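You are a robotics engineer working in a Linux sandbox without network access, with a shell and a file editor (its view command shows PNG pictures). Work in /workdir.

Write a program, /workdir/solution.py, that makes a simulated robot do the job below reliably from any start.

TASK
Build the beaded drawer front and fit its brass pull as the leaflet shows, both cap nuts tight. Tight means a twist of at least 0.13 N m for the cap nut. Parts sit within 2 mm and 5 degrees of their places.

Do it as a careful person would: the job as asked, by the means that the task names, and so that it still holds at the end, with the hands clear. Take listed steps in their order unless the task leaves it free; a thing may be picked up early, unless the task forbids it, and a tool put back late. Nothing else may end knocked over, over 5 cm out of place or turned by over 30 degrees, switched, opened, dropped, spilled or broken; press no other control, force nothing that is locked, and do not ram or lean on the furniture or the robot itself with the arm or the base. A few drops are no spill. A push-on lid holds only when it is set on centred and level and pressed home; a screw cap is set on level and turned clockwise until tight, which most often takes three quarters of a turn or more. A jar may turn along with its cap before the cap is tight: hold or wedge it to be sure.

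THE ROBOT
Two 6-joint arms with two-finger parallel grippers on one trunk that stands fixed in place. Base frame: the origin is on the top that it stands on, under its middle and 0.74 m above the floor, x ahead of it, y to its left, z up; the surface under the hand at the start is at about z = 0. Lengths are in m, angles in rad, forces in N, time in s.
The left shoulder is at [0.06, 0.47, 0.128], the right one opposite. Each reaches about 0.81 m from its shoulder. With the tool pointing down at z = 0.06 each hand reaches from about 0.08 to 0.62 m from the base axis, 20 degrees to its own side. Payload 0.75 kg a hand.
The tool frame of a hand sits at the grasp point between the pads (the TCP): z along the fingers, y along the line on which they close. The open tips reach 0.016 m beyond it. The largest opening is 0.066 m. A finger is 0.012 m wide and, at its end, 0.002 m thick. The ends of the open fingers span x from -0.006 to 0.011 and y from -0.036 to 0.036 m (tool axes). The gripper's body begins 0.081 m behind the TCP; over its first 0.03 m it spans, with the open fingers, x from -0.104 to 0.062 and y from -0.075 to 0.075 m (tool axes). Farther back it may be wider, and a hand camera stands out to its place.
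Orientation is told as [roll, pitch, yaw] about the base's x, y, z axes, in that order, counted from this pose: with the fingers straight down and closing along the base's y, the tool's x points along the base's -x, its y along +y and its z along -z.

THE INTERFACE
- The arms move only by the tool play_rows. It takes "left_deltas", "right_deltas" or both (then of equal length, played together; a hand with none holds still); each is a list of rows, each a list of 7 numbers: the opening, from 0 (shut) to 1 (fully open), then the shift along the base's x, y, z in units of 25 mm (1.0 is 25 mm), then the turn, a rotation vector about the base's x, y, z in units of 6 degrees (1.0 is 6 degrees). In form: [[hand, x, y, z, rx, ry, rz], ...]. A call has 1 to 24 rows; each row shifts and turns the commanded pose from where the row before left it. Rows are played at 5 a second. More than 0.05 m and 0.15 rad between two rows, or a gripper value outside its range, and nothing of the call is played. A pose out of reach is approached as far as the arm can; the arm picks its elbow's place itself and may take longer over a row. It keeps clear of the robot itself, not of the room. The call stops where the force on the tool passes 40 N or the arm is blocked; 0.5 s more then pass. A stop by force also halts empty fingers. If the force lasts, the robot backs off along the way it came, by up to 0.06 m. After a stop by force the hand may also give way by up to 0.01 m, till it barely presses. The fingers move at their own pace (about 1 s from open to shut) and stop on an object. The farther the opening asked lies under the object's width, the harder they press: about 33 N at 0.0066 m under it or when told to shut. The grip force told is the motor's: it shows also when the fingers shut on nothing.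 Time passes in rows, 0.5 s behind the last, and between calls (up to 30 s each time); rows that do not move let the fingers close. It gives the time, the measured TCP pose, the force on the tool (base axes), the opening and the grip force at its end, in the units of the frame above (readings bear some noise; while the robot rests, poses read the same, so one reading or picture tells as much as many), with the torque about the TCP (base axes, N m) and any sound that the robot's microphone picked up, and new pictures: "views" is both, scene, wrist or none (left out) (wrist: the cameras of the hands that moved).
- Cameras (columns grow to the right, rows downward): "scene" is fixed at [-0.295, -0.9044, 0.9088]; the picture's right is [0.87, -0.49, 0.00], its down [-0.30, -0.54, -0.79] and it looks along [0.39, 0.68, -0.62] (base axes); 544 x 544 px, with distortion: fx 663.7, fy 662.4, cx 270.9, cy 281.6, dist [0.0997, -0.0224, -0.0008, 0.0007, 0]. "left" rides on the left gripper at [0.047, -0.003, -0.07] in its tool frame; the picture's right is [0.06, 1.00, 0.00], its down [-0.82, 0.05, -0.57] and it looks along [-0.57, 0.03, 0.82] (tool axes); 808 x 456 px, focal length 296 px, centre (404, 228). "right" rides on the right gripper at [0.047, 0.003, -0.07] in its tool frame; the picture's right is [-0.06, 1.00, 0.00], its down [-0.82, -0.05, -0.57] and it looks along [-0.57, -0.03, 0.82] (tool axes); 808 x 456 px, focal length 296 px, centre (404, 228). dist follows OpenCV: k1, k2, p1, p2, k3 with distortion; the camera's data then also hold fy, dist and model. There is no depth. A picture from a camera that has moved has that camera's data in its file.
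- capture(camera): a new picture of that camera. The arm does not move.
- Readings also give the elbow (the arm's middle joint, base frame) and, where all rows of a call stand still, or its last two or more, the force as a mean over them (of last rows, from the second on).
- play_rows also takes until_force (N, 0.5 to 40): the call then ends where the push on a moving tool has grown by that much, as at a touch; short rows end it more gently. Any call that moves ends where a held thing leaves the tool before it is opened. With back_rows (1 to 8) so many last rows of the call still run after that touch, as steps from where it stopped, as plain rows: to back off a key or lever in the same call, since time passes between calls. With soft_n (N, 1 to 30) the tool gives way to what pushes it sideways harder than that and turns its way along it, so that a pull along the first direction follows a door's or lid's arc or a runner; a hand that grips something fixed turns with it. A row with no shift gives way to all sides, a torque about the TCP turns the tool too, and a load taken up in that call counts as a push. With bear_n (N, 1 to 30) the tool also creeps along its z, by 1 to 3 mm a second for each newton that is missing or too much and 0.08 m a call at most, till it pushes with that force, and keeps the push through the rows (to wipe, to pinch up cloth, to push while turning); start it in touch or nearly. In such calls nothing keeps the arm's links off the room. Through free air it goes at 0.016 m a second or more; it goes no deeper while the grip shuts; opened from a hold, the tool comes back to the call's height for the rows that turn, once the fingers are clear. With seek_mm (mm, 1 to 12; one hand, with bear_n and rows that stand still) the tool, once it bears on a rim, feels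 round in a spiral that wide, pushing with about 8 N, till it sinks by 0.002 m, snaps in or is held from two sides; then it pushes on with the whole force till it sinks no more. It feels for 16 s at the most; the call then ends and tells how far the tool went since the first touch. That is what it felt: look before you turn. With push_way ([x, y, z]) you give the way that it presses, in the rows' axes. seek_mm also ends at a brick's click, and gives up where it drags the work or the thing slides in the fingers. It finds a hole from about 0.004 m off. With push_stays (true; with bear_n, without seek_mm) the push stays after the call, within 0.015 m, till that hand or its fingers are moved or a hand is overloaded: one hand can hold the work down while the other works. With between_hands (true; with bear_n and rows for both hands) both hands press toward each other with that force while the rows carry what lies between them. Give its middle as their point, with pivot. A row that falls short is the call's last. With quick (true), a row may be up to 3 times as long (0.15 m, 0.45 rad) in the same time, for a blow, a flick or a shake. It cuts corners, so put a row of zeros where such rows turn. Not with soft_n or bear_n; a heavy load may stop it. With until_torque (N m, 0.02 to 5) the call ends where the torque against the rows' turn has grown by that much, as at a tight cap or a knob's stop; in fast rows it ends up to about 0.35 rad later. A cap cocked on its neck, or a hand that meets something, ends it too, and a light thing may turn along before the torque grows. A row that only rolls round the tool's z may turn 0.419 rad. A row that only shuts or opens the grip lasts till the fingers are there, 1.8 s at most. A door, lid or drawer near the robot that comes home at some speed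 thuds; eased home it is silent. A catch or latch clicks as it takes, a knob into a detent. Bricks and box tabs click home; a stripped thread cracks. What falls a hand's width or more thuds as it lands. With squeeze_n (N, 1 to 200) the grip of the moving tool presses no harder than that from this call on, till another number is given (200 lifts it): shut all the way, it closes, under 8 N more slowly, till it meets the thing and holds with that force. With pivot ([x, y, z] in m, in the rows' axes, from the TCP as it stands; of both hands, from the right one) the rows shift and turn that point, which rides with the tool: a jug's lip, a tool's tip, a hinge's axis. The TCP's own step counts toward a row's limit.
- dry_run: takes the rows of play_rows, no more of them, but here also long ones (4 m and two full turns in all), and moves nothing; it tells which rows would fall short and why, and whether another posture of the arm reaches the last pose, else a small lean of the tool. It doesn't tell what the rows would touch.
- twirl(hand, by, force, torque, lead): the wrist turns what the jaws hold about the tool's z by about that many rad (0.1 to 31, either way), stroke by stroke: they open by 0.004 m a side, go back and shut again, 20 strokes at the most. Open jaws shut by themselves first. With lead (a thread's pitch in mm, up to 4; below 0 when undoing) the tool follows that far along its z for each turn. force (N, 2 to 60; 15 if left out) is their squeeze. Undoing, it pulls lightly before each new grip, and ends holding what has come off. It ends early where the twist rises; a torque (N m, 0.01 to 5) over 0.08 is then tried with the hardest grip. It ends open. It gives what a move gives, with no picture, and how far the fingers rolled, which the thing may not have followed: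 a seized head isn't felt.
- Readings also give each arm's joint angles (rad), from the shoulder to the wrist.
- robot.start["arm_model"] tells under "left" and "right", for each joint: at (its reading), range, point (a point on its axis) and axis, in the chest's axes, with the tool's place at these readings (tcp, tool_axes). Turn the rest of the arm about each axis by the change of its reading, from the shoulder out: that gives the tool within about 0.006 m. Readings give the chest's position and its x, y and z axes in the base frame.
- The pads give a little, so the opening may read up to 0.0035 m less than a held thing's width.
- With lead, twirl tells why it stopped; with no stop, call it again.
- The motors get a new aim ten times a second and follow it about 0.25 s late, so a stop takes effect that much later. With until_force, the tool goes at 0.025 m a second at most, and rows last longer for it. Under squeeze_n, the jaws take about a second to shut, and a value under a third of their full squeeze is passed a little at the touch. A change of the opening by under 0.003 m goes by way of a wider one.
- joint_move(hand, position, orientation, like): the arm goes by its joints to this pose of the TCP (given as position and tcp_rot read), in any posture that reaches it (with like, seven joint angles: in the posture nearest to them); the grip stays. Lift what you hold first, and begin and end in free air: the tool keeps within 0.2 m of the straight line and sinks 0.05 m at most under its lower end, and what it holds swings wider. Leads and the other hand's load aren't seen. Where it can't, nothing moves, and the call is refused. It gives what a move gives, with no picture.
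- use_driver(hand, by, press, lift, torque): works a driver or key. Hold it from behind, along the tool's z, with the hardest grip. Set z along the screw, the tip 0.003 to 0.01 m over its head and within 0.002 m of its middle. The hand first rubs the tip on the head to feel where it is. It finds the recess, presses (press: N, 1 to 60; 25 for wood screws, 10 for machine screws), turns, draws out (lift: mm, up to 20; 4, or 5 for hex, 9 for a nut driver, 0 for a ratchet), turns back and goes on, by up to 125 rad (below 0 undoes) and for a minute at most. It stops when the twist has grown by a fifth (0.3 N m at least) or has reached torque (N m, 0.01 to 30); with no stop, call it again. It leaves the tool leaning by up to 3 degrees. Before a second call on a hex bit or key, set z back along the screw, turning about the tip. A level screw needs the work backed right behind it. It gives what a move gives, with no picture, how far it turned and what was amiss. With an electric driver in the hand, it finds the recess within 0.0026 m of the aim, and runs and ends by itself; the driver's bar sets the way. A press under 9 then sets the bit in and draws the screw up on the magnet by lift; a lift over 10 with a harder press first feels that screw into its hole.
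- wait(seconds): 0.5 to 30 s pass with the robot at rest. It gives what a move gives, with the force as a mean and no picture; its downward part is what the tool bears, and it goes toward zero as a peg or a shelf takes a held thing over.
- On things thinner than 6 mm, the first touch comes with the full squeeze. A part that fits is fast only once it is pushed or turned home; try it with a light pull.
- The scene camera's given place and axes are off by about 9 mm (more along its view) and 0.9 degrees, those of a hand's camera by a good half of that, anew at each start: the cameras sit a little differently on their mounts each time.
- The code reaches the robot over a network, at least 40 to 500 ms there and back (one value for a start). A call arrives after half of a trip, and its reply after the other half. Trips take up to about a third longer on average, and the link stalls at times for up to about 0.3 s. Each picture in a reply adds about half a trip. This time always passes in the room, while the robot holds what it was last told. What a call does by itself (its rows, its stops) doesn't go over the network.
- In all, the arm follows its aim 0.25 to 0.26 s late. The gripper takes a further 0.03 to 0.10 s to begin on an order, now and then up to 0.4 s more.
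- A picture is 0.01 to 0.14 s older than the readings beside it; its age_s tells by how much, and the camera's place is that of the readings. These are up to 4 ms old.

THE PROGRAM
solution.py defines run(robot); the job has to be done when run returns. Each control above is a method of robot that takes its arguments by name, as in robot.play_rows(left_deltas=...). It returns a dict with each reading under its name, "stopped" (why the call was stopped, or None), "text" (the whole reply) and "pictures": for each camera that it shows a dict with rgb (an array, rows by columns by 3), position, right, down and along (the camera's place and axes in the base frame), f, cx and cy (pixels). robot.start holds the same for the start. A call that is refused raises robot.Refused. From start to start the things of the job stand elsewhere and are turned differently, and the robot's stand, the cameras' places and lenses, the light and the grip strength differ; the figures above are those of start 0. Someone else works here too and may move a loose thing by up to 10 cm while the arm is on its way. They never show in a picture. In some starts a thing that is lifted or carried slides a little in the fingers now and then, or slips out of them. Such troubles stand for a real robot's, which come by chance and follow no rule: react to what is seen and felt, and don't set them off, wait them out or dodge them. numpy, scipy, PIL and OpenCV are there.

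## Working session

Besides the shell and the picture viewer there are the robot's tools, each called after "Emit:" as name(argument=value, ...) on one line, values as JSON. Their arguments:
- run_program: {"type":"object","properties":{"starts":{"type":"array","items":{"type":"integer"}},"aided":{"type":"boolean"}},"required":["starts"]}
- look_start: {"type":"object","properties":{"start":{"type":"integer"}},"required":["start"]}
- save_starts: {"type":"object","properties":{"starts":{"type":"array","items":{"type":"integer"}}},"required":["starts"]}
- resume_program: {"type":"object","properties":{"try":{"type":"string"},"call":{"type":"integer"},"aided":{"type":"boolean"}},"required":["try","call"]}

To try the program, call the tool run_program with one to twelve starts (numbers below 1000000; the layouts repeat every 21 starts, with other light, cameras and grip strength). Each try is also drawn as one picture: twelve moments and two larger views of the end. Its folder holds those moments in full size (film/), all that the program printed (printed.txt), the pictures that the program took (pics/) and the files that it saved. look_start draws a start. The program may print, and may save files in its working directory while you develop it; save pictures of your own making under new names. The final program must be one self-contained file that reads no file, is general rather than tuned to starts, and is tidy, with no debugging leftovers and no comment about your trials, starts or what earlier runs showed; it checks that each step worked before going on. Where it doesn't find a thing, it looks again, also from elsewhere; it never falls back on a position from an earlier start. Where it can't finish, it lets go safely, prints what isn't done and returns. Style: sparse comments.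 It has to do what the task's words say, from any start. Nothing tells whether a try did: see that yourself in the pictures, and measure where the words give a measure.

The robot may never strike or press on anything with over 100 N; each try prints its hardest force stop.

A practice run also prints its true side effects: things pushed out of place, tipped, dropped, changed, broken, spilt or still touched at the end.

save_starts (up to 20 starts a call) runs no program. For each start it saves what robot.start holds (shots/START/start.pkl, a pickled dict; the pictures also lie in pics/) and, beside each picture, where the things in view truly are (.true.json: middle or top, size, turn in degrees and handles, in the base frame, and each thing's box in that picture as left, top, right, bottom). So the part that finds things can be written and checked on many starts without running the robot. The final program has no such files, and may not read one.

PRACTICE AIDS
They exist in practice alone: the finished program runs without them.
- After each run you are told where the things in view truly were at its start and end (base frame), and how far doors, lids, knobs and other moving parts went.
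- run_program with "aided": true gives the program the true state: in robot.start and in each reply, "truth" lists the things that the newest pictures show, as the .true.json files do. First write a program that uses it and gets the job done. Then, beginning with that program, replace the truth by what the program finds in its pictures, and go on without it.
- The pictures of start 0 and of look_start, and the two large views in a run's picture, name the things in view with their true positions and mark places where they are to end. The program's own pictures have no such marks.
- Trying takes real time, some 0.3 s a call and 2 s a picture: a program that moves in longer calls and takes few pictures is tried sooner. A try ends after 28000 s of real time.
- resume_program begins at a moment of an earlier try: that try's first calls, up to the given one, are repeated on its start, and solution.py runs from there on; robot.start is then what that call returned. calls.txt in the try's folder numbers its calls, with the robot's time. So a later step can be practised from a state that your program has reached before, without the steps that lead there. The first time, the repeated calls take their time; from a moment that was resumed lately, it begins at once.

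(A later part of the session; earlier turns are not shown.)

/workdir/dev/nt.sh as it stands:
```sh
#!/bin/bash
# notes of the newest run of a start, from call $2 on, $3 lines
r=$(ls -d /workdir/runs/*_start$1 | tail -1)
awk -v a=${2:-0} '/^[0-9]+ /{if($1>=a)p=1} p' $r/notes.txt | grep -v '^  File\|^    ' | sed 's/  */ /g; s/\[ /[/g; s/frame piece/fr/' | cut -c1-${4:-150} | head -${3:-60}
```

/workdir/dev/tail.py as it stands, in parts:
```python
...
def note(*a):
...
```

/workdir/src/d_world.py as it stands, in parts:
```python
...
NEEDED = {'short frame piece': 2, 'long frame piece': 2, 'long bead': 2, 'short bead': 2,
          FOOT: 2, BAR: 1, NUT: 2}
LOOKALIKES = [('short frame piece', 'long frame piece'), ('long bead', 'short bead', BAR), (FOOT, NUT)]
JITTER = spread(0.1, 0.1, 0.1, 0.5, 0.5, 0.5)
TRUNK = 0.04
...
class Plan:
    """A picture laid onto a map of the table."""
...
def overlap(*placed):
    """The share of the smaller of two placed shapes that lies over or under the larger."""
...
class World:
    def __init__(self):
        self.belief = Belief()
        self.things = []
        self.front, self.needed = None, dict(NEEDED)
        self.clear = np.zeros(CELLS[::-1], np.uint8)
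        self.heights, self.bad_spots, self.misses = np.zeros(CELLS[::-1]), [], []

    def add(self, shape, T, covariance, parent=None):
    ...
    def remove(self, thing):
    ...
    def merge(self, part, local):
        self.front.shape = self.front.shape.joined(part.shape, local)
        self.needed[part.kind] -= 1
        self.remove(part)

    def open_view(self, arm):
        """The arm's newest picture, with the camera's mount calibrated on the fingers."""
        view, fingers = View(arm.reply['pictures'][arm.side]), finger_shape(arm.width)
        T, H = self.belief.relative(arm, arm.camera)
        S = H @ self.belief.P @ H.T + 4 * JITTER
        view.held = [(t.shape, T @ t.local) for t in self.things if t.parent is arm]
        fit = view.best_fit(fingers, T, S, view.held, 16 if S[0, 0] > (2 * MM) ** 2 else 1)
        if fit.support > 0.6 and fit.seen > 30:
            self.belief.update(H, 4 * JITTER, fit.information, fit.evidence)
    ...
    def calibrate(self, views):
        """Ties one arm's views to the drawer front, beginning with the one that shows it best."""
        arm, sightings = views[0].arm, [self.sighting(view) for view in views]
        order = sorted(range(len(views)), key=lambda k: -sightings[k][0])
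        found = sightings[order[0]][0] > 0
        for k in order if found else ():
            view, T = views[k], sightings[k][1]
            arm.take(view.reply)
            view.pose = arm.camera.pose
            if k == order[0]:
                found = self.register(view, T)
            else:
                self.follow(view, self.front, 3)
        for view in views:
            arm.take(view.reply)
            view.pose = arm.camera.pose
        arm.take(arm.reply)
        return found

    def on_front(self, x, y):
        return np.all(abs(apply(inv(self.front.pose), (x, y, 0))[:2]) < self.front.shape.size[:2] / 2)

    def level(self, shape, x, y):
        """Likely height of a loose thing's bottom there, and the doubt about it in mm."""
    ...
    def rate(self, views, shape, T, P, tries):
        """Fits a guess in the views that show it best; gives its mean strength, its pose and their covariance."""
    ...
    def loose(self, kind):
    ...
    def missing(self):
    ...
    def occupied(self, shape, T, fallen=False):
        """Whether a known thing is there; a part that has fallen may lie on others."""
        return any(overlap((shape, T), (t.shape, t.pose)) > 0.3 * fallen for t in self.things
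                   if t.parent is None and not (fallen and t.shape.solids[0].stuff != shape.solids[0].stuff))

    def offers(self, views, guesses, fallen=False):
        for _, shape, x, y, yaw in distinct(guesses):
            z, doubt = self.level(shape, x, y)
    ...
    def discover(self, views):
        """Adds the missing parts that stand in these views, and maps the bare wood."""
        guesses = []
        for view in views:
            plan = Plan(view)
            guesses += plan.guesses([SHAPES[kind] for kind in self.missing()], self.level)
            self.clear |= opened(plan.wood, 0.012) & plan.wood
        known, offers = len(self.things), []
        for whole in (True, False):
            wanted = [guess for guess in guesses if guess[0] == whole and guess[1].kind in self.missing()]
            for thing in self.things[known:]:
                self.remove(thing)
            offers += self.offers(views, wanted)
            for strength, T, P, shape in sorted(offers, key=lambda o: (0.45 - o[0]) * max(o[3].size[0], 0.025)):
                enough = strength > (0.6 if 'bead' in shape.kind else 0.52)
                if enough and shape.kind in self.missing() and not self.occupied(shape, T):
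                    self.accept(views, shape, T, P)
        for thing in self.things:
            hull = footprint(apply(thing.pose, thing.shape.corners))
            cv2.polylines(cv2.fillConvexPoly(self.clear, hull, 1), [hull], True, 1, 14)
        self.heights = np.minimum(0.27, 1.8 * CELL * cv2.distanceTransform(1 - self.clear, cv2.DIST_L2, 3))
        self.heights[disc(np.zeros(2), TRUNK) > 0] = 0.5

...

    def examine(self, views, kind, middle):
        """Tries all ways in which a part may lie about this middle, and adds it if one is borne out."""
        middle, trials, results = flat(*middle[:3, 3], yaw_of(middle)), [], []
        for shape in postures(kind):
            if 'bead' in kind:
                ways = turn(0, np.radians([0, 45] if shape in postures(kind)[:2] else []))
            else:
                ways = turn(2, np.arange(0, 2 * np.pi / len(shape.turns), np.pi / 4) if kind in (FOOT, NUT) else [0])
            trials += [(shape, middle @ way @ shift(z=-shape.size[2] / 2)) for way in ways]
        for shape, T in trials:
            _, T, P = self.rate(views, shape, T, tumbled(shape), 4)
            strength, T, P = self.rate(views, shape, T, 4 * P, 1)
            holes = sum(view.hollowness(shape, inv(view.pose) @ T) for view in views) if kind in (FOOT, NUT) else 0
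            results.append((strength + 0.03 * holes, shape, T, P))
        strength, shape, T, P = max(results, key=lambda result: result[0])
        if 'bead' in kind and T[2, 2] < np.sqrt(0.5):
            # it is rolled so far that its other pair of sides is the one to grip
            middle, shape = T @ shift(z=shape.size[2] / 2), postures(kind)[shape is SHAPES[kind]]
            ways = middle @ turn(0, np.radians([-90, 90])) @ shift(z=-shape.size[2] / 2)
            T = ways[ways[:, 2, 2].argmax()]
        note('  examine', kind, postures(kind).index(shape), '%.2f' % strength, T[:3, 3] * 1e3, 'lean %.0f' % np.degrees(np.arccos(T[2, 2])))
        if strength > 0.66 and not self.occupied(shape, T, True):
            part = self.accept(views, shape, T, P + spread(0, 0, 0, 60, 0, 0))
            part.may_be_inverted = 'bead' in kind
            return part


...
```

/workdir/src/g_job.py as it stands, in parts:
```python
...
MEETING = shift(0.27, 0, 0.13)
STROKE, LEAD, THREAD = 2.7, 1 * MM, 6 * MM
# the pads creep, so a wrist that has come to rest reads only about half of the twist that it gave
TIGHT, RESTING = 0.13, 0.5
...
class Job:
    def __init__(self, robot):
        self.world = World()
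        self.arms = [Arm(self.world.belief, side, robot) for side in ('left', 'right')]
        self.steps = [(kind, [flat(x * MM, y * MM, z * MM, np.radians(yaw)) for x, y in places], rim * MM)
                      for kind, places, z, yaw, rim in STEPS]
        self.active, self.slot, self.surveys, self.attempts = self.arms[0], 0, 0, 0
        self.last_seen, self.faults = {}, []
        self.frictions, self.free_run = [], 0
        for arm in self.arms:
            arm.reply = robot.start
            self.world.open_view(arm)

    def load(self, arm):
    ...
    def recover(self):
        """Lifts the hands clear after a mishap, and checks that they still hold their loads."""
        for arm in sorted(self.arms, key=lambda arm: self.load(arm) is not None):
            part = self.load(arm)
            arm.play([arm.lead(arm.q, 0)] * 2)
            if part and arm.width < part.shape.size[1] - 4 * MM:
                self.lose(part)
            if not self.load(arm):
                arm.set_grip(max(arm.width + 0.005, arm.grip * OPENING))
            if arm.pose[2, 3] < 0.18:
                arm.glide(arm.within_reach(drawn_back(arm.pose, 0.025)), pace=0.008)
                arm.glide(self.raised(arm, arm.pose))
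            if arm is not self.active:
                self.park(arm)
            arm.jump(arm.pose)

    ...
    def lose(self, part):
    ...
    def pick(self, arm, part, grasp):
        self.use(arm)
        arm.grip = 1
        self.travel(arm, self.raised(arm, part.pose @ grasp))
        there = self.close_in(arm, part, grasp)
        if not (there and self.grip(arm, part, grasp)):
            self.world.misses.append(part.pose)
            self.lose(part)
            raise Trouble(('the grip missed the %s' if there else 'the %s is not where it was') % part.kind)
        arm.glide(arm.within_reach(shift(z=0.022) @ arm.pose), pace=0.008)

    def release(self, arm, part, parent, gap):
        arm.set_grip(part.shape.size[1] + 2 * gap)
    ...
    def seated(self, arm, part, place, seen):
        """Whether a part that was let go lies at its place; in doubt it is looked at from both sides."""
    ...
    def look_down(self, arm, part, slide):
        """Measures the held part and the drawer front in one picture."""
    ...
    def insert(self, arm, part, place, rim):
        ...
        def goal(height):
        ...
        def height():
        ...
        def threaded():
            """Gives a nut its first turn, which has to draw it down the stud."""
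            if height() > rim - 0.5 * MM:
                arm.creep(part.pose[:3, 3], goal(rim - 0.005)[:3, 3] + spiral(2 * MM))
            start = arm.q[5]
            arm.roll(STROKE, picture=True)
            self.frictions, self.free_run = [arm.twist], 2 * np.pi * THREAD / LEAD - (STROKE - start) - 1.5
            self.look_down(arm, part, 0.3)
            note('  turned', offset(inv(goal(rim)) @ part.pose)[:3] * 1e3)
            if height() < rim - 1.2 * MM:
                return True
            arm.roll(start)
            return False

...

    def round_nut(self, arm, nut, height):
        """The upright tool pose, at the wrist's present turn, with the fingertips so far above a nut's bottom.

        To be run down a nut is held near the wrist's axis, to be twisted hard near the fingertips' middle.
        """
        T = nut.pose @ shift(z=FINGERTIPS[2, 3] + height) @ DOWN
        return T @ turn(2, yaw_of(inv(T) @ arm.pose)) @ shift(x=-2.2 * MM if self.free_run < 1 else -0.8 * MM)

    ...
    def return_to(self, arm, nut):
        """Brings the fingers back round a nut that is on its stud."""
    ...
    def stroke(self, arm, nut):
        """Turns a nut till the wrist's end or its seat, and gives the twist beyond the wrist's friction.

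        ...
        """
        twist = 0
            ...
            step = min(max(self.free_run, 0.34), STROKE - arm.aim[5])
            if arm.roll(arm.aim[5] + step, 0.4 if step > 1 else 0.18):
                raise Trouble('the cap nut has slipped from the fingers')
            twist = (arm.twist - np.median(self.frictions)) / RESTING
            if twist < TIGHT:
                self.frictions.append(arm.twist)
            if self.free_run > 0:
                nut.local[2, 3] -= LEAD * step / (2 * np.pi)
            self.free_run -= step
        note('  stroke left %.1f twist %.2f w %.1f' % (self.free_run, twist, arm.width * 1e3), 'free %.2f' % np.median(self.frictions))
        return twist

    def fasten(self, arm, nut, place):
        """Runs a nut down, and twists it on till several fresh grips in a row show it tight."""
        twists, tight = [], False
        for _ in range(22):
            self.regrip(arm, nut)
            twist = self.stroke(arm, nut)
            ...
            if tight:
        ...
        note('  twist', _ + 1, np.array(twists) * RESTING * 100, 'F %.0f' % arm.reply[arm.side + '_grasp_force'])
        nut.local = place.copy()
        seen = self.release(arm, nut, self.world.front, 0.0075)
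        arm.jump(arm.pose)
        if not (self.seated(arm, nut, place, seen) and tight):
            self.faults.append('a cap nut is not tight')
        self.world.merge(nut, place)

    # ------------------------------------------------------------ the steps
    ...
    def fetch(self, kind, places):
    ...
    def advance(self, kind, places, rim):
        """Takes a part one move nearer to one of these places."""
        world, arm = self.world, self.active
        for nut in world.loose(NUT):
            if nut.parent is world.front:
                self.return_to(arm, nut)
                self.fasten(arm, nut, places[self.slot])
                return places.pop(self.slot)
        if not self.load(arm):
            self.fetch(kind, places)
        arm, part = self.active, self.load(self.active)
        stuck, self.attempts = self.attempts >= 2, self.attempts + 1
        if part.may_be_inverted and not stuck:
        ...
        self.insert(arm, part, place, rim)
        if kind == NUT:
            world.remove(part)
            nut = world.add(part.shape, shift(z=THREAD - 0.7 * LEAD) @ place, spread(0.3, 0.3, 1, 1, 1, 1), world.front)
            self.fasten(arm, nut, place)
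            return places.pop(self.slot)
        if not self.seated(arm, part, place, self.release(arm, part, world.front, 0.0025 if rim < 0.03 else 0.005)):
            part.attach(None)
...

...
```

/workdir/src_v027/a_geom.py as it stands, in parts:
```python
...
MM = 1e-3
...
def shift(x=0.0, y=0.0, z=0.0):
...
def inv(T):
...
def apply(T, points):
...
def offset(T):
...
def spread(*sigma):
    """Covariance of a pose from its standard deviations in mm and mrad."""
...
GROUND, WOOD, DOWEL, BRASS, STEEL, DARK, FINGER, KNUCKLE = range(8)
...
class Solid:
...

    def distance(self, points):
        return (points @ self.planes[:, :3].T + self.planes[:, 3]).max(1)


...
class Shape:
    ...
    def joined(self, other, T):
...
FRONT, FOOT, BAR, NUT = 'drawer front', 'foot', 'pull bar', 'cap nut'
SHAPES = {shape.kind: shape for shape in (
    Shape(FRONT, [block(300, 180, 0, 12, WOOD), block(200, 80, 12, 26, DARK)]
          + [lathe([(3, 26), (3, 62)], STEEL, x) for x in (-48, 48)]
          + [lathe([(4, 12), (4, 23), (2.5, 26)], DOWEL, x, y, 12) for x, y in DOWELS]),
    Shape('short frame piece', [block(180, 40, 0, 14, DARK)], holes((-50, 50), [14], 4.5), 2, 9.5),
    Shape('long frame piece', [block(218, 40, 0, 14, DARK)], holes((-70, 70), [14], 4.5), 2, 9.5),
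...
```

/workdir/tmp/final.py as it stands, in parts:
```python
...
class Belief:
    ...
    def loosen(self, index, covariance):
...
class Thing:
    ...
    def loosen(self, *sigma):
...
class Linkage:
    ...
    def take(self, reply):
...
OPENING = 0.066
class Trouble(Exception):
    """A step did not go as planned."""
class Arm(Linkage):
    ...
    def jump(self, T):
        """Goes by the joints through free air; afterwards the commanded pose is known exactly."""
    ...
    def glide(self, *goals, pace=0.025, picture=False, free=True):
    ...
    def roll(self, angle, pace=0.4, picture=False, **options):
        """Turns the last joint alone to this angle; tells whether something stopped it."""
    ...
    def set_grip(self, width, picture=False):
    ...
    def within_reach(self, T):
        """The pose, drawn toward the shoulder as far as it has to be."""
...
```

```bash
cd /workdir; dev/nt.sh 217 340 110 170; cat dev/off.py | head -60
```

```text
343 t 743 cpu 63 -----
343 pick cap nut right cost 4.3 [263.8 -242.2 6.6] tilt -10 x -3 
 grasp [-0.1 -0. -0.1 0.6 -0.2 0.1]
353 put False [260.9 13.4 26.4] w 19.7
 look 0.99 0.94 [-2.4 -0. 5.6]
 look 0.96 0.77 [-2.4 -0. 5.6]
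 down [-0.4 1.5 1.1]
364 t 786 cpu 65 -----
364 pick cap nut left cost 0.0 [260.9 13.9 27.1] tilt 0 x -3 
 grasp [0.2 -0. 0.8 -0.7 4.5 -0. ]
373 put True [330.8 141.6 54.1] w 19.4
 look 0.93 0.93 [-2.7 -0.1 4.1]
 look 0.96 0.93 [-2.6 -0.1 3.9]
 look 0.98 0.94 [-2.6 -0.1 3.9]
 hover [0.1 0.6 0.2 1.3 3.7 3.4] sd [0.3 0.2 0.4 8.5 6. 9.9]
 first [-1.1 -0.4 0.7 2.3 5.7 2.5]
 look 0.91 0.76 [-3.1 -0. 4. ]
 turned [0. -1. -1.]
 look 0.97 0.65 [-3.3 -0. 3.8]
 look 0.98 0.74 [-3.2 0. 3.8]
 hover [-0.5 -0.5 0.4 -2.5 1.4 -0.1] sd [0.4 0.3 0.4 8.4 6.9 10.2]
 first [-0.5 -1.9 1.8 -7.4 2.4 0.1]
 look 0.92 0.75 [-3. 0. 4.5]
 turned [0.8 -0.9 -1.1]
 look 0.94 0.27 [-3. -0.1 4.8]
 look 0.94 0.25 [-3.1 -0.1 4.9]
 hover [0.1 -1.4 1.1 -4.9 2.9 1.9] sd [0.9 0.8 0.9 8.1 7.2 10.8]
 first [0.2 -0.5 0.2 6. 0.8 1.8]
 look 0.94 0.79 [-2.7 -0.1 5.5]
 turned [0.2 -0.9 -0.6]
 look 0.99 0.30 [-2.8 -0.1 5.6]
 look 0.95 0.71 [-2.8 -0.1 5.7]
 hover [-0.5 -0.8 1.2 -8. 1.6 -3.2] sd [0.5 0.3 0.5 7.9 6.9 10.6]
 first [1. -0.1 -2. 4. -6.7 -3. ]
 look 0.92 0.77 [-2.8 -0.1 6.4]
 turned [0.5 -1. -0.9]
414 TROUBLE the cap nut does not go in 
422 t 896 cpu 69 -----
422 put True [331. 141.8 54.2] w 19.3
 look 0.91 0.16 [-3.5 -0.2 8.4]
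424 STOP play_rows stopped in row 6 (left hand): the held thing left the tool; the commanded pose is now the measured one
424 TROUBLE stopped in row 6 (left hand): the held thing left the tool; the commanded pose is now the measured one 
433 t 908 cpu 69 -----
 examine cap nut 0 0.75 [333.8 139. 53.3] lean 20
445 pick cap nut left cost 0.2 [333.8 139. 53.3] tilt 0 x -3 
 grasp [0.7 -0. -0.6 0.9 1.1 0. ]
454 put True [332. 141.7 54.1] w 20.6
 look 0.97 0.08 [-1.3 -0.3 5.8]
457 STOP play_rows stopped in row 7 (left hand): the held thing left the tool; the commanded pose is now the measured one
457 TROUBLE stopped in row 7 (left hand): the held thing left the tool; the commanded pose is now the measured one 
464 t 984 cpu 74 -----
 examine cap nut 0 0.72 [324.6 139.8 61.7] lean 4
475 pick cap nut left cost 0.0 [324.6 139.8 61.7] tilt 0 x -3 
 grasp [-0.8 -0. 0.5 1.7 -0.4 -0. ]
480 put True [332. 141.7 54.1] w 19.7
 look 0.87 0.05 [-2. 0.2 5.7]
489 TROUBLE the drawer front is not found 
495 t 1070 cpu 80 -----
495 put True [332. 141.7 54.1] w 19.6
 look 0.85 0.06 [-2. 0.2 5.6]
 front [324.3 101.4 0.2]
499 TROUBLE the cap nut and its place are not both in sight 
505 t 1090 cpu 81 -----
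505 put False [257.7 46.9 26.4] w 19.6
 look 0.99 0.75 [-2. 0.2 5.4]
 look 1.00 0.62 [-2. 0.2 5.6]
 down [2.3 -2. 2.7]
513 t 1103 cpu 81 -----
 examine cap nut 0 0.82 [260.5 46.6 27.6] lean 1
525 pick cap nut left cost 0.0 [260.5 46.6 27.6] tilt 0 x -3 
 grasp [0.9 0. -0.8 -0.2 1.8 -0. ]
531 put True [321.3 148.6 54.1] w 19.8
 look 0.90 0.72 [-2.9 0. 6. ]
 look 0.94 0.72 [-3.1 0.1 6. ]
 look 0.91 0.68 [-2.8 0.1 5.6]
 hover [-0.7 -0.5 0.6 -3.1 1.1 0.5] sd [0.3 0.2 0.4 8. 6.3 9.9]
 first [0.2 0.6 -0.1 8.8 -6. -2. ]
 look 0.95 0.65 [-2.7 0.1 5.3]
 turned [1. 0.1 -1.4]
 sight 1 0.72 0.94 [2.1 0.2 -1.6] [324.4 101.2] 93.7
 stroke left 26.1 twist -0.04 w 19.8 free 0.11
 sight 1 0.65 0.95 [1. 1.7 -1. ] [325.7 103.7] 93.3
 stroke left 20.7 twist 0.14 w 19.9 free 0.11
 sight 1 0.67 0.92 [-0.7 0.9 0.3] [326.1 106.1] 92.8
 stroke left 15.3 twist 0.12 w 19.3 free 0.12
 sight 1 0.69 0.96 [0.8 0.4 -0.9] [325.7 107.4] 92.8
 stroke left 10.0 twist 0.06 w 19.5 free 0.14
 sight 1 0.67 0.96 [1.1 0.2 -1.2] [325.3 107.9] 92.9
 stroke left 4.6 twist 0.01 w 19.8 free 0.14
 sight 1 0.68 0.97 [-0. 1.1 -0.2] [324.9 109.2] 93.0
 stroke left -0.8 twist 0.09 w 20.1 free 0.16
 sight 1 0.66 0.92 [2.2 0.4 0.6] [324.6 109.7] 93.1
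 stroke left -1.9 twist 0.34 w 19.8 free 0.16
 sight 1 0.69 0.89 [2.1 -2.2 0.3] [323.9 110.2] 93.2
 stroke left -2.5 twist 0.20 w 19.7 free 0.16
 sight 1 0.69 0.93 [3.5 -0.7 -0.1] [324.2 110.5] 93.2
 stroke left -2.9 twist 0.16 w 19.7 free 0.16
 sight 1 0.72 0.96 [1.5 0.1 -0.2] [324.1 110.4] 93.1
 stroke left -3.2 twist 0.22 w 20.0 free 0.16
 sight 1 0.70 0.93 [1.7 -0.4 -0.3] [324.3 110.4] 93.2
 stroke left -3.6 twist 0.26 w 20.0 free 0.16
 twist 11 [17. 10. 8. 11. 13.] F 33
 placed True [-0.4 -0.1 1.9 -11.3 9.6 0.1] 0.1 2.1
615 t 1294 cpu 89 -----
615 pick cap nut right cost 4.3 [252.8 -301.5 7.7] tilt -10 x -3 
 grasp [0.6 0. 0. -0.5 3.5 -0.2]
624 put False [259.8 6.7 26.4] w 19.9
 look 0.97 0.85 [-3. 0. 6.3]
 look 0.96 0.73 [-3. 0. 6.3]
 down [1.7 2.1 0.7]
import sys,pickle,glob,time,json
for f in sorted(glob.glob('/workdir/src/[a-y]_*.py')): exec(compile(open(f).read(),f,'exec'))
sys.path.insert(0,'/workdir/tmp')
from mont import mont
from lay import lay
np.set_printoptions(linewidth=200,suppress=True,precision=1)
def loadlog(run):
    L=pickle.load(open(run+'/log.pkl','rb'))
    for e in L:
        for p in e['out'].get('pictures',{}).values():
            if 'png' in p: p['rgb']=cv2.imdecode(p['png'],1)
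    return L
def overlay(view,rgb,items,scene=None,scale=1,col=(0,255,0),img=None):
    if img is None: img=cv2.resize(rgb[...,::-1],None,fx=scale,fy=scale,interpolation=cv2.INTER_CUBIC)
    for k,(sh,T) in enumerate(items):
        e=view.edge_points(sh,T,[x for j,x in enumerate(items) if j!=k]+(scene or []))
        for (u,v),st in zip((view.project(apply(T,e[0]))+.5)*scale-.5,e[4]):
            if 0<=u<img.shape[1]-2 and 0<=v<img.shape[0]-2:
                u,v=int(round(u)),int(round(v)); img[v:v+2,u:u+2]=col if st else (255,0,255)
    return img
def loadpk(run,pics=True):
    f=open(run+'/log.pk','rb');L=[]
    while True:
        try: e=pickle.load(f)
        except Exception: return L
        if pics:
            for p in e['out'].get('pictures',{}).values(): p['rgb']=cv2.imdecode(p.pop('png'),1)
        L.append(e)
def plot(X,out='tmp/a.png',w=1400,h=170):
    ims=[]
    for Y in X:
        Y=np.array(Y);im=np.full((h,w,3),255,np.uint8);lo,hi=Y.min(),Y.max();sc=(h-20)/(hi-lo+1e-9)
        for g in np.arange(np.ceil(lo/5)*5,hi,5): cv2.line(im,(0,int(h-10-(g-lo)*sc)),(w,int(h-10-(g-lo)*sc)),(225,225,225))
        for y,c in zip(Y.T,[(255,0,0),(0,0,255),(0,160,0),(0,0,0)]):
            cv2.polylines(im,[np.int32(np.c_[np.arange(len(y))*(w-1)/len(y),h-10-(y-lo)*sc])],False,c,1,cv2.LINE_AA)
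        cv2.putText(im,'%.0f..%.0f'%(lo,hi),(5,15),0,.5,(0,0,0));im[-1]=0;ims.append(im)
    cv2.imwrite(out,np.vstack(ims))
def loadfits(run):
    f=open(run+'/fits.pk','rb');F=[]
    while True:
        try: F.append(pickle.load(f))
        except Exception: return F
_ALL=lambda:{**SHAPES,**{'T%d'%k:v for k,v in enumerate(TOPPLED)}}
def mkshape(x):
    return _ALL()[x] if isinstance(x,str) else Shape(FRONT,[Solid(p,s) for p,s in x[0]])
def getrun(k):
    return sorted(glob.glob('/workdir/runs/*%s'%k if '_' in k else '/workdir/runs/*_start%s'%k))[-1]
def viewof(L,f):
    e=next(e for e in L if e['n']==f['n'] and f['side'] in e['out']['pictures']); p=dict(e['out']['pictures'][f['side']])
    if 'rgb' not in p: p['rgb']=cv2.imdecode(p['png'],1)
    v=View(p); v.hide_fingers(finger_shape(f['width']),inv(f['mount'])); v.rgb=p['rgb']; v.pose=f['pose']; return v
def overlay(view,rgb,items,scene=None,scale=1,col=(0,255,0),img=None):
    if img is None: img=cv2.resize(rgb[...,::-1],None,fx=scale,fy=scale,interpolation=cv2.INTER_CUBIC)
    for k,(sh,T) in enumerate(items):
        e=view.edge_points(sh,T,[x for j,x in enumerate(items) if j!=k]+(scene or []))
        if not len(e[0]): continue
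        px=view.project(apply(T,e[0])); s,h=view.profiles(px,e[1],e[2],2)
        for (u,v),st,ok,hid in zip((px+.5)*scale-.5,e[4],s[:,1:-1].max(1)>.35,h.any(1)):
            if not hid and 0<=u<img.shape[1]-2 and 0<=v<img.shape[0]-2:
                u,v=int(round(u)),int(round(v)); img[v:v+2,u:u+2]=((0,255,0) if st else (255,255,0)) if ok else ((0,0,255) if st else (255,0,255))
```

```bash
cd /workdir; for r in runs/0{1,2,3}*; do [ -f $r/notes.txt ] && awk -v r=$(basename $r) '/pick cap nut/{n=1} n&&/hover/{h=$0} n&&/first/{f=$0} /turned/{t=$0; getline nx; printf "%s | %s | %s | %s\n", r, substr(f,9,22), substr(t,9,22), substr(nx,1,28)}' $r/notes.txt; done | sed 's/  */ /g' | tail -90
```

```text
017_start11 | [-0.6 -1.3 0.8 -1.8 | [-0.3 -0.6 -1.8] | 302 TROUBLE the grip missed 
017_start2 | [-1. -1.2 0. 2.1 | [ 0.6 -0.6 -1.6] | 408 STOP play_rows stoppe
017_start7 | [-0.4 -1.4 -0.6 2.3 - | [ 0.8 -0.1 -2.9] | 435 STOP play_rows stoppe
017_start7 | [-0.3 -0.5 -1.2 -3.4 - | [ 0.5 -1. -2.1] | 527 STOP play_rows stoppe
017_start9 | [-0.1 -0.1 -0.9 5.8 - | [ 0.4 0.3 -2.2] | 380 STOP play_rows stoppe
017_start9 | [-0.4 -0.6 -0.9 2.5 | [ 0.2 -1. -1.2] | hover [-0.5 0.1 0.9 -0.8
017_start9 | [ 0.1 -0.3 -1.4 4.3 - | [ 0.7 -0.5 -1.8] | 472 STOP play_rows stoppe
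020_start107 | [-0.2 -1.6 -0.9 -1.9 - | [ 1. -0.2 -2.6] | stroke 0.98 0.96 [ 1.2 
020_start107 | [ 0.4 -0.8 -0.2 0.5 - | [ 1.2 -1.7 -2.6] | stroke 0.91 0.94 [ -1.4 
020_start108 | [-0.2 -0.3 -0.4 2.9 | [-0. -1.3 -1.3] | stroke 0.80 0.84 [ -1.8 -
020_start108 | [-0.2 -0.8 -0.1 -0.9 - | [-0.1 -1.3 -1.7] | stroke 0.89 0.87 [ -0.4 -
020_start111 | [-0.5 0. 0.1 4.3 - | [-1.2 1.5 -3.2] | stroke 0.80 0.88 [ 3.1 -
020_start111 | [-0.2 0.1 -1.3 3.2 - | [-0. 0.3 -3.3] | stroke 0.89 0.89 [ -0.4 
021_start111 | [-0.7 -0.6 -0.9 3.1 | [-0.9 -0.2 -2.1] | 287 yaw 106.0 z 66.0 df [338
022_start111 | [-0.1 -1.2 1.6 -2.3 | [-1. -0.6 -2.2] | 289 yaw 104.0 z 67.0 df [339
023_start108 | [ 0.1 -1. -1.1 3.1 - | [ 0.5 -0.3 -1.9] | sight 1 0.84 0.94 [ 2.8 -0
023_start108 | [ 0.2 -0.6 -1.5 2. - | [ 0.8 -0.7 -1.9] | sight 1 0.88 0.93 [1.2 0.5
023_start111 | [-1. -1.3 1.5 -3.3 | [-4.4 -4.2 -0.4] | hover [-0.3 0.3 0.4 2.3
023_start111 | [-0.3 -0.9 -0.9 2.3 - | [ 0. 0.1 -2.1] | sight 1 0.84 0.87 [1.3 0.3
023_start111 | [ 0.5 -0.1 -0.8 4.9 - | [ 0.1 0.1 -2.8] | sight 1 0.81 0.87 [0.3 1.3
023_start121 | [-0.4 -1.7 2. -3.1 - | [-1. -5.1 1.5] | hover [-0.2 0. 1.9 -2.9
023_start121 | [-0.7 0.5 -0.1 3.2 | [-0.9 0.6 -2.3] | sight 1 0.85 0.89 [0.9 0.5
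023_start121 | [-0.7 -0.1 0.2 6.7 | [ 0.3 -0.7 -0.7] | hover [-0.6 -0. 0.1 2.6
023_start121 | [ 1. -1. 1.2 2.5 - | [ 2. -6.2 1.1] | hover [ 0.1 -0. 0.9 -4.1
023_start121 | [-0.3 -0.1 -1. 0.9 - | [ 0.3 -0.3 -1.7] | sight 1 0.91 0.92 [-0.1 -0
023_start125 | [-0.7 -1.3 -0.8 -1.2 | [ 0.4 -0.6 -2.1] | sight 1 0.76 0.96 [0.6 0.9
023_start125 | [-0.2 -0. -0.8 2.8 - | [-0.8 0.2 -2.6] | sight 1 0.85 0.86 [0.6 0.5
024_start121 | [ 0.7 0.8 -0.7 2.5 - | [ 0.2 0.9 -2.3] | sight 1 0.84 0.86 [-0.7 1
029_start121 | [-0.1 -0. -0.8 6.5 | [ 0.1 0.6 -2.4] | sight 1 0.84 0.91 [ 1.6 -0
029_start121 | [-0.1 -0.4 -1.6 5.7 - | [ 0.6 -0.4 -1.9] | sight 1 0.93 0.97 [ 3. -0
030_start210 | [-0.5 -0.7 -1.1 0.2 - | [ 0. -0.1 -1.9] | sight 1 0.82 0.84 [2.6 0.1
030_start210 | [-0.3 -0.7 0.7 -0.9 - | [ 0.2 -0.9 -1.3] | sight 1 0.84 0.95 [ 0.9 1
030_start214 | [-0.7 0.5 -0.7 5.6 - | [-0.2 -1.1 -1.5] | sight 1 0.85 0.90 [ 1.1 1
030_start214 | [-1.3 -1.6 3.4 -4.7 | [-0.4 -0.5 -2. ] | sight 1 0.84 0.92 [ 1.7 -0
030_start215 | [-0.2 -0.4 -0.6 0.5 | [-0.3 -0.5 -1.8] | sight 1 0.86 0.90 [2.1 0.1
030_start215 | [-0.7 -0.3 -0.7 1.4 - | [ 0.2 -0.8 -1.6] | sight 1 0.92 0.98 [ 1.1 1
030_start217 | [-1.1 -0.4 0.7 2.3 | [ 0. -1. -1.] | look 0.97 0.65 [-3.3 -0. 
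030_start217 | [-0.5 -1.9 1.8 -7.4 | [ 0.8 -0.9 -1.1] | look 0.94 0.27 [-3. -0.1 
030_start217 | [ 0.2 -0.5 0.2 6. | [ 0.2 -0.9 -0.6] | look 0.99 0.30 [-2.8 -0.1 
030_start217 | [ 1. -0.1 -2. 4. - | [ 0.5 -1. -0.9] | 414 TROUBLE the cap nut does
030_start217 | [ 0.2 0.6 -0.1 8.8 - | [ 1. 0.1 -1.4] | sight 1 0.72 0.94 [ 2.1 0
030_start217 | [-0.4 -1.6 2. -4.8 | [-4.8 -2.4 2.8] | look 0.95 0.77 [-2.5 0.1 
030_start217 | [-0.1 0. -0.5 11.1 - | [ 1. -1. -1.5] | sight 1 0.75 0.94 [1.2 0. 
030_start218 | [ 0.5 -0.5 0.3 -1.4 | [-0.1 0.4 -2.9] | sight 1 0.77 0.85 [0.2 0.6
030_start218 | [-0.6 -0.5 -0.6 -0.4 | [ 0.5 -0.4 -2. ] | sight 1 1.00 0.96 [ 1.8 -0
```

```bash
cd /workdir; python dev/sm.py 030; grep -n -B3 -A7 "TROUBLE the cap nut has slipped" runs/0[23]*/notes.txt | cut -c1-170 | sed 's/  */ /g; s/runs.//; s/.notes.txt//' | head -60; grep -n "\.distance\|bad_spots\|heights" src/*.py | cut -c1-120
```

```text
S210  27:SFL 50:SFL 71:LFL 89:LFL[96 held thing left tool]{e0 0.88} 118:LFL+ 150:LBRa 182:LBRa 209:SBR 228:SBR> 242:SBL 267:ftL 286:ftR 307:barR++ 349:nutR(9 [14.5 20.5 23.5] F 33) 429:nutR>[441 held thing left tool]{e0 0.77} 462:nutR> 484:nutL(9 [18. 23. 20.] F 33) | 484 t 1051 cpu 72
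S211  27:SFL+++[78 SF does not go in]++++[128 SF does not go in]>{e0 0.75} 159:SFL 184:SFR+++[240 SF does not go in]+++[280 force on tool passed its limit a]>{e0 0.67} 312:SFR[322 SF in sight]+++[366 SF does not go in]>{e0 0.72} 396:SFR+++[444 SF does not go in]++++[494 SF does not go in]>{e0 0.71} 525:SFR+++[578 SF does not go in]++++[629 SF does not go in]>{e0 0.71} 658:SFR+++[712 SF does not go in]++++[762 SF does not go in]> | 720 t 1486 cpu 83
S214  27:SFL 47:SFL> 63:SFR 85:LFL 108:LFL+ 141:LBRa 171:LBR 198:SBR 217:SBR 242:ftR 269:ftR 294:barR 315:nutR(11 [12. 14. 15. 16. 19.] F 26) 409:nutR[444 nut has slipped from fingers](9 [11.5  9.5 14.5 17.5 13.5] F 27) | 453 t 971 cpu 67
S215  27:SFL 50:SFL> 70:SFR+ 104:LFL 123:LFL+++ 174:LBR 200:LBR 222:SBR 242:SBR{survey} 291:ftR 311:ftR 337:barR 357:nutR(11 [ 8.5 13.5 16.5 15.5 10.5] F 26) 446:nutR> 463:nutL(11 [12. 15. 11. 14. 13.] F 27) | 463 t 1042 cpu 81
S217  27:SFL 52:SFL 77:LFL 99:LFL+ 131:LBRa 161:LBR[186 LB does not sit right] 195:LBL 220:SBR 243:SBR> 257:SBL 283:ftL 301:ftL 321:barR 343:nutR> 364:nutL+++[414 nut does not go in][424 held thing left tool]{e0 0.75} 445:nutL[457 held thing left tool]{e0 0.72} 475:nutL[489 drawer front is not found][499 nut in sight]>{e0 0.82} 525:nutL(11 [17. 10.  8. 11. 13.] F 33) 615:nutR> 635:nutL+(11 [15. 13. 11. 17. 15.] F 34) | 635 t 1338 cpu 90
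S218  27:SFL 48:SFL 72:LFL 94:LFL 116:LBR 142:LBRaaa 174:SBR 193:SBR> 209:SBL 233:ftL 253:ftR[257 ft is not where it was]{e0 0.88} 278:ftR 301:barR+++ 350:nutR[361 held thing left tool]{e0 0.79} 383:nutR[461 nut has slipped from fingers](5 [17. 12. 10.  9. 10.] F 21) 503:nutR> 522:nutL(9 [ 7.  8. 11.  8.  7.] F 21) | 522 t 1092 cpu 82
029_start121-175- stroke left -1.8 twist 0.31 w 19.8 free 0.11
029_start121-176- sight 1 0.91 0.94 [ 3.4 -1.8 -0.6] [320.2 42.7] 86.8
029_start121-177-784 STOP play_rows stopped in row 2 (left hand): the held thing left the tool; the commanded pose is now the measured one
029_start121:178:784 TROUBLE the cap nut has slipped from the fingers
029_start121-179-793 t 1876 cpu 54 -----
029_start121-180- sight 1 0.88 0.94 [ 3. -0.8 -46.6] [322.4 44. ] 86.0
029_start121-181- sight 1 0.91 0.94 [ -0.3 1.2 -20.1] [322.4 43.8] 86.0
029_start121-182- sight 1 0.91 0.92 [ 2.8 -1.2 -4.5] [322.6 44.6] 86.0
029_start121-183- stroke left -2.8 twist 0.41 w 19.8 free 0.11
029_start121-184- sight 1 0.90 0.93 [-0.4 -1.4 -0.6] [322.6 44.7] 86.1
029_start121-185- stroke left -3.2 twist 0.31 w 19.7 free 0.11
--
030_start214-202- stroke left 25.6 twist -0.12 w 19.5 free 0.12
030_start214-203- sight 1 0.78 0.91 [ 1.6 0.6 -4.8] [333.6 -22.3] 88.1
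030_start214-204-444 STOP play_rows stopped in row 10 (right hand): the held thing left the tool; the commanded pose is now the measured one
030_start214:205:444 TROUBLE the cap nut has slipped from the fingers 
030_start214-206-453 t 971 cpu 67 -----
030_start214-207- sight 1 0.93 0.91 [ 2.5 -2. -45.6] [334.3 -22.3] 88.3
030_start214-208- sight 1 0.93 0.95 [ 0.5 -0.4 -16.2] [334.5 -22.2] 88.4
030_start214-209- sight 1 0.79 0.90 [3.3 0.6 0.8] [333.7 -22.7] 88.2
030_start214-210- stroke left 20.2 twist 0.00 w 19.6 free 0.12
030_start214-211- sight 1 0.79 0.89 [-0.4 1.4 2.1] [332.6 -23.9] 88.3
030_start214-212- stroke left 14.8 twist -0.06 w 19.1 free 0.10
--
030_start218-210- stroke left -2.3 twist 0.28 w 19.9 free 0.14
030_start218-211- sight 1 0.81 0.90 [ 3. -1.7 -4. ] [347.2 42.8] 88.2
030_start218-212-461 STOP play_rows stopped in row 2 (right hand): the held thing left the tool; the commanded pose is now the measured one
030_start218:213:461 TROUBLE the cap nut has slipped from the fingers 
030_start218-214-470 t 1011 cpu 79 -----
030_start218-215- sight 1 0.88 0.92 [ 5.6 -1. -48.3] [345. 45.7] 87.5
030_start218-216- sight 1 0.89 0.89 [ -0.3 0.2 -21.3] [344.6 45.9] 87.6
030_start218-217- sight 1 0.88 0.91 [ 2.2 -3.9 -4.7] [343.9 46.1] 87.6
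030_start218-218- stroke left -3.6 twist 0.34 w 20.1 free 0.15
030_start218-219- sight 1 0.86 0.90 [ 0.7 -1.3 2.3] [343.7 46.3] 87.6
030_start218-220- stroke left -4.0 twist 0.24 w 20.0 free 0.15
src/a_geom.py:177:def holes(places, heights, radius):
src/a_geom.py:180:    return [(circle + (x, 0, z)) * MM for x in places for z in heights]
src/d_world.py:14:    core = cv2.distanceTransform(np.uint8(mask), cv2.DIST_L2, 3) * CELL > radius
src/d_world.py:15:    return cv2.distanceTransform(np.uint8(~core), cv2.DIST_L2, 3) * CELL < radius + 2 * CELL
src/d_world.py:150:        self.heights, self.bad_spots, self.misses = np.zeros(CELLS[::-1]), [], []
src/d_world.py:320:        self.heights = np.minimum(0.27, 1.8 * CELL * cv2.distanceTransform(1 - self.clear, cv2.DIST_L
src/d_world.py:321:        self.heights[disc(np.zeros(2), TRUNK) > 0] = 0.5
src/f_plan.py:54:def look_up(heights, points):
src/f_plan.py:56:    return heights[np.clip(j, 0, CELLS[1] - 1), np.clip(i, 0, CELLS[0] - 1)]
src/f_plan.py:68:        self.tops = np.maximum(self.tops, world.heights)
src/f_plan.py:70:        for point in world.bad_spots:
src/g_job.py:323:            self.world.bad_spots.append(spot[:3, 3])
```

```bash
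cd /workdir; cp -r src src_v030; python - <<'E'
import re
def sub(f,a,b):
    s=open(f).read(); assert s.count(a)==1,(f,a,s.count(a)); open(f,'w').write(s.replace(a,b))
W='src/d_world.py'; J='src/g_job.py'
sub(W,'''        for view in views:
            arm.take(view.reply)
            view.pose = arm.camera.pose
        arm.take(arm.reply)
        return found
''','''        arm.take(arm.reply)
        return found
''')
sub(W,'''        guesses = []
        for view in views:
            plan = Plan(view)
            guesses += plan.guesses([SHAPES[kind] for kind in self.missing()], self.level)
''','''        for view in views:
            view.arm.take(view.reply)
            view.pose = view.arm.camera.pose
        for arm in {view.arm for view in views}:
            arm.take(arm.reply)
        guesses = []
        for view in views:
            plan = Plan(view)
            guesses += plan.guesses([SHAPES[kind] for kind in self.missing()], self.level)
''')
sub(W,'''        self.front, self.needed = None, dict(NEEDED)
''','''        self.front, self.needed, self.fitted = None, dict(NEEDED), []
''')
sub(W,'''        self.needed[part.kind] -= 1
        self.remove(part)
''','''        self.needed[part.kind] -= 1
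        self.fitted.append((part.shape, local))
        self.remove(part)

    def unmerge(self, number):
        shape, local = self.fitted.pop(number)
        self.needed[shape.kind] += 1
        self.front.shape = SHAPES[FRONT]
        for other in self.fitted:
            self.front.shape = self.front.shape.joined(*other)
''')
sub(W,'''        """Whether a known thing is there; a part that has fallen may lie on others."""
        return any(overlap((shape, T), (t.shape, t.pose)) > 0.3 * fallen for t in self.things
''','''        """Whether a known thing is there; a part that has fallen may lie on others."""
        middle = apply(inv(self.front.pose) @ T, shape.size * (0, 0, 0.5))
        if any(solid.distance(middle) < 0 for solid in self.front.shape.solids if solid.stuff == BRASS):
            return True
        return any(overlap((shape, T), (t.shape, t.pose)) > 0.3 * fallen for t in self.things
''')
sub('src/a_geom.py','''    def distance(self, points):
        return (points @ self.planes[:, :3].T + self.planes[:, 3]).max(1)
''','''    def distance(self, point):
        return (self.planes @ np.r_[point, 1]).max()
''')
sub(W,'''        if strength > 0.66 and not self.occupied(shape, T, True):
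''','''        if strength > max(0.66, self.rival(views, shape, T, P)) and not self.occupied(shape, T, True):
''')
sub(W,'''    def examine(self, views, kind, middle):
''','''    def rival(self, views, shape, T, P):
        """How well a frame piece of the other length fits where this one seems to lie."""
        others = [SHAPES[kind] for kind in FRAMES if kind != shape.kind and shape.kind in FRAMES]
        return max((self.rate(views, other, T @ shift(x=end * (other.size - shape.size)[0] / 2), 4 * P, 1)[0]
                    for other in others for end in (-1, 0, 1)), default=0)

    def examine(self, views, kind, middle):
''')
sub(W,'''LOOKALIKES = [('short frame piece', 'long frame piece'), ('long bead', 'short bead', BAR), (FOOT, NUT)]
''','''FRAMES = 'short frame piece', 'long frame piece'
LOOKALIKES = [FRAMES, ('long bead', 'short bead', BAR), (FOOT, NUT)]
''')

sub(J,'''            if part and arm.width < part.shape.size[1] - 4 * MM:
                self.lose(part)
            if not self.load(arm):
                arm.set_grip(max(arm.width + 0.005, arm.grip * OPENING))
''','''            if part and arm.width < part.shape.size[1] - 4 * MM:
                self.lose(part)
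            elif part:
                self.leave_on_stud(part)
            if not self.load(arm):
                arm.set_grip(max(arm.width + 0.008, arm.grip * OPENING))
''')
sub(J,'''        arm.glide(arm.within_reach(shift(z=0.022) @ arm.pose), pace=0.008)

    def release''','''        if not self.leave_on_stud(part):
            arm.glide(arm.within_reach(shift(z=0.022) @ arm.pose), pace=0.008)

    def release''')
sub(J,'''            """Gives a nut its first turn, which has to draw it down the stud."""
''','''            """Gives a nut its first turn, which carries it aside unless the stud is in its hole."""
''')
sub(J,'''            self.look_down(arm, part, 0.3)
            note('  turned', offset(inv(goal(rim)) @ part.pose)[:3] * 1e3)
            if height() < rim - 1.2 * MM:
                return True
''','''            world.front.loosen(1.5, 1.5, 0, 0, 0, 10)
            self.look_down(arm, part, 0.3)
            note('  turned', offset(inv(goal(rim)) @ part.pose)[:3] * 1e3)
            if self.leave_on_stud(part):
                return True
''')
sub(J,'''    def round_nut(self, arm, nut, height):
''','''    def leave_on_stud(self, part):
        """A nut in line with a stud belongs to it from now on: lifting it could lift the drawer front."""
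        world = self.world
        x, y, z = (inv(world.front.pose) @ part.pose)[:3, 3]
        if part.shape is SHAPES[NUT] and np.hypot(abs(x) - STUD, y) < 3 * MM and -4 * MM < z - SEAT < 9.5 * MM:
            world.remove(part)
            T = shift(np.sign(x) * STUD, 0, SEAT + np.clip(z - SEAT, 0, THREAD - 0.7 * LEAD))
            return world.add(part.shape, T, spread(0.7, 0.7, 1, 1, 1, 1), world.front)

    def mounted(self):
        return next((nut for nut in self.world.loose(NUT) if nut.parent is self.world.front), None)

    def round_nut(self, arm, nut, height):
''')
sub(J,'''STROKE, LEAD, THREAD = 2.7, 1 * MM, 6 * MM
''','''STUD, SEAT, THREAD, LEAD, STROKE = 48 * MM, 54 * MM, 6 * MM, 1 * MM, 2.7
''')
sub(J,'''            if arm.roll(arm.aim[5] + step, 0.4 if step > 1 else 0.18):
                raise Trouble('the cap nut has slipped from the fingers')
            twist = (arm.twist - np.median(self.frictions)) / RESTING
            if twist < TIGHT:
                self.frictions.append(arm.twist)
            if self.free_run > 0:
                nut.local[2, 3] -= LEAD * step / (2 * np.pi)
            self.free_run -= step
''','''            self.free_run -= step
            if arm.roll(arm.aim[5] + step, 0.4 if step > 1 else 0.18):
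                raise Trouble('the cap nut has slipped from the fingers')
            twist = (arm.twist - np.median(self.frictions or arm.twist)) / RESTING
            if twist < TIGHT:
                self.frictions.append(arm.twist)
            if nut.local[2, 3] > SEAT and (twist < TIGHT or step > 1):
                nut.local[2, 3] -= LEAD * step / (2 * np.pi)
''')
sub(J,'''    def fasten(self, arm, nut, place):
        """Runs a nut down, and twists it on till several fresh grips in a row show it tight."""
        twists, tight = [], False
''','''    def fasten(self, arm, nut, places):
        """Runs a nut down, and twists it on till several fresh grips in a row show it tight."""
        slot = np.argmin([abs(place[0, 3] - nut.local[0, 3]) for place in places])
        place, twists, tight = places[slot], [], False
''')
sub(J,'''        nut.local = place.copy()
        seen = self.release(arm, nut, self.world.front, 0.0075)
        arm.jump(arm.pose)
        if not (self.seated(arm, nut, place, seen) and tight):
            self.faults.append('a cap nut is not tight')
        self.world.merge(nut, place)
''','''        nut.local, self.frictions, self.free_run = place.copy(), [], 0
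        seen = self.release(arm, nut, self.world.front, 0.0075)
        arm.jump(arm.pose)
        down = self.seated(arm, nut, place, seen)
        if not down and self.second_goes < 2:
            self.second_goes += 1
            self.lose(nut)
            raise Trouble('the cap nut is not down on the bar')
        if not (down and tight):
            self.faults.append('a cap nut is not tight')
        self.world.merge(nut, places.pop(slot))
''')
sub(J,'''        self.frictions, self.free_run = [], 0
        for arm in self.arms:
''','''        self.frictions, self.free_run, self.second_goes = [], 0, 0
        for arm in self.arms:
''')
sub(J,'''        """Takes a part one move nearer to one of these places."""
        world, arm = self.world, self.active
        for nut in world.loose(NUT):
            if nut.parent is world.front:
                self.return_to(arm, nut)
                self.fasten(arm, nut, places[self.slot])
                return places.pop(self.slot)
        if not self.load(arm):
            self.fetch(kind, places)
        arm, part = self.active, self.load(self.active)
        stuck, self.attempts''','''        if self.mounted():
            self.return_to(self.active, self.mounted())
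        elif not self.load(self.active):
            self.fetch(kind, places)
        if self.load(self.active):
            self.deliver(self.active, self.load(self.active), places, rim)
        if self.mounted():
            self.fasten(self.active, self.mounted(), places)

    def deliver(self, arm, part, places, rim):
        """Takes a held part one move nearer to its place."""
        world, kind = self.world, part.kind
        stuck, self.attempts''')
sub(J,'''        if kind == NUT:
            world.remove(part)
            nut = world.add(part.shape, shift(z=THREAD - 0.7 * LEAD) @ place, spread(0.3, 0.3, 1, 1, 1, 1), world.front)
            self.fasten(arm, nut, place)
            return places.pop(self.slot)
''','''        if kind == NUT:
            return
''')
E
grep -n "free_run" src/g_job.py | cut -c1-150; sed -n 1,30p dev/r9.py
```

```text
43:        self.frictions, self.free_run, self.second_goes = [], 0, 0
353:            self.frictions, self.free_run = [arm.twist], 2 * np.pi * THREAD / LEAD - (STROKE - start) - 1.5
441:        return T @ turn(2, yaw_of(inv(T) @ arm.pose)) @ shift(x=-2.2 * MM if self.free_run < 1 else -0.8 * MM)
488:            step = min(max(self.free_run, 0.34), STROKE - arm.aim[5])
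489:            self.free_run -= step
497:        note('  stroke left %.1f twist %.2f w %.1f' % (self.free_run, twist, arm.width * 1e3), 'free %.2f' % np.median(self.frictions))
513:        nut.local, self.frictions, self.free_run = place.copy(), [], 0
# practice harness: lets parts fall on purpose, then the job goes on as it would
import random
def tru(job,kind,arm):
    T=arm.reply.get('truth') or []; T=T['things'] if isinstance(T,dict) else T
    note('  TRUE',*['%s yaw %d tilt %d;'%((np.array(t['centre'])*1e3).round().tolist(),t['yaw'],t['tilt']) for t in T if t['name']=={'foot':'pull foot'}.get(kind,kind)])
def run(robot):
    job=_job(robot); rnd=random.Random(_os.getcwd()); done=set()
    def fall(arm,axis,deg):
        part=job.load(arm); arm.glide(job.raised(arm,arm.pose))
        T=shift(z=-.02)@arm.pose@turn(axis,np.radians(deg))
        if arm.leeway(T)<.05: T=shift(z=-.02)@arm.pose@turn(axis,-np.radians(deg))
        note('DROP',part.kind,axis,deg)
        arm.glide(T); arm.grip=1
        try: arm.play([arm.aim]*3)
        except Trouble: pass
        arm.set_grip(0); raise Trouble('dropped')
    pick0,search0=Job.pick,Job.search
    def pick(self,arm,part,grasp):
        pick0(self,arm,part,grasp); key=part.kind,len(self.steps[0][1])
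        if key not in done and 'frame' not in part.kind:
            done.add(key); s=rnd.choice([-1,1])
            fall(arm,*((0,s*rnd.randint(22,32)) if 'bead' in part.kind or part.kind==BAR else (1,s*rnd.randint(40,50))))
    def search(self,kind): search0(self,kind); tru(self,kind,self.active)
    Job.pick,Job.search=pick,search
    try: job.work(); job.finish()
    except Exception as e: note(_tb.format_exc())
```

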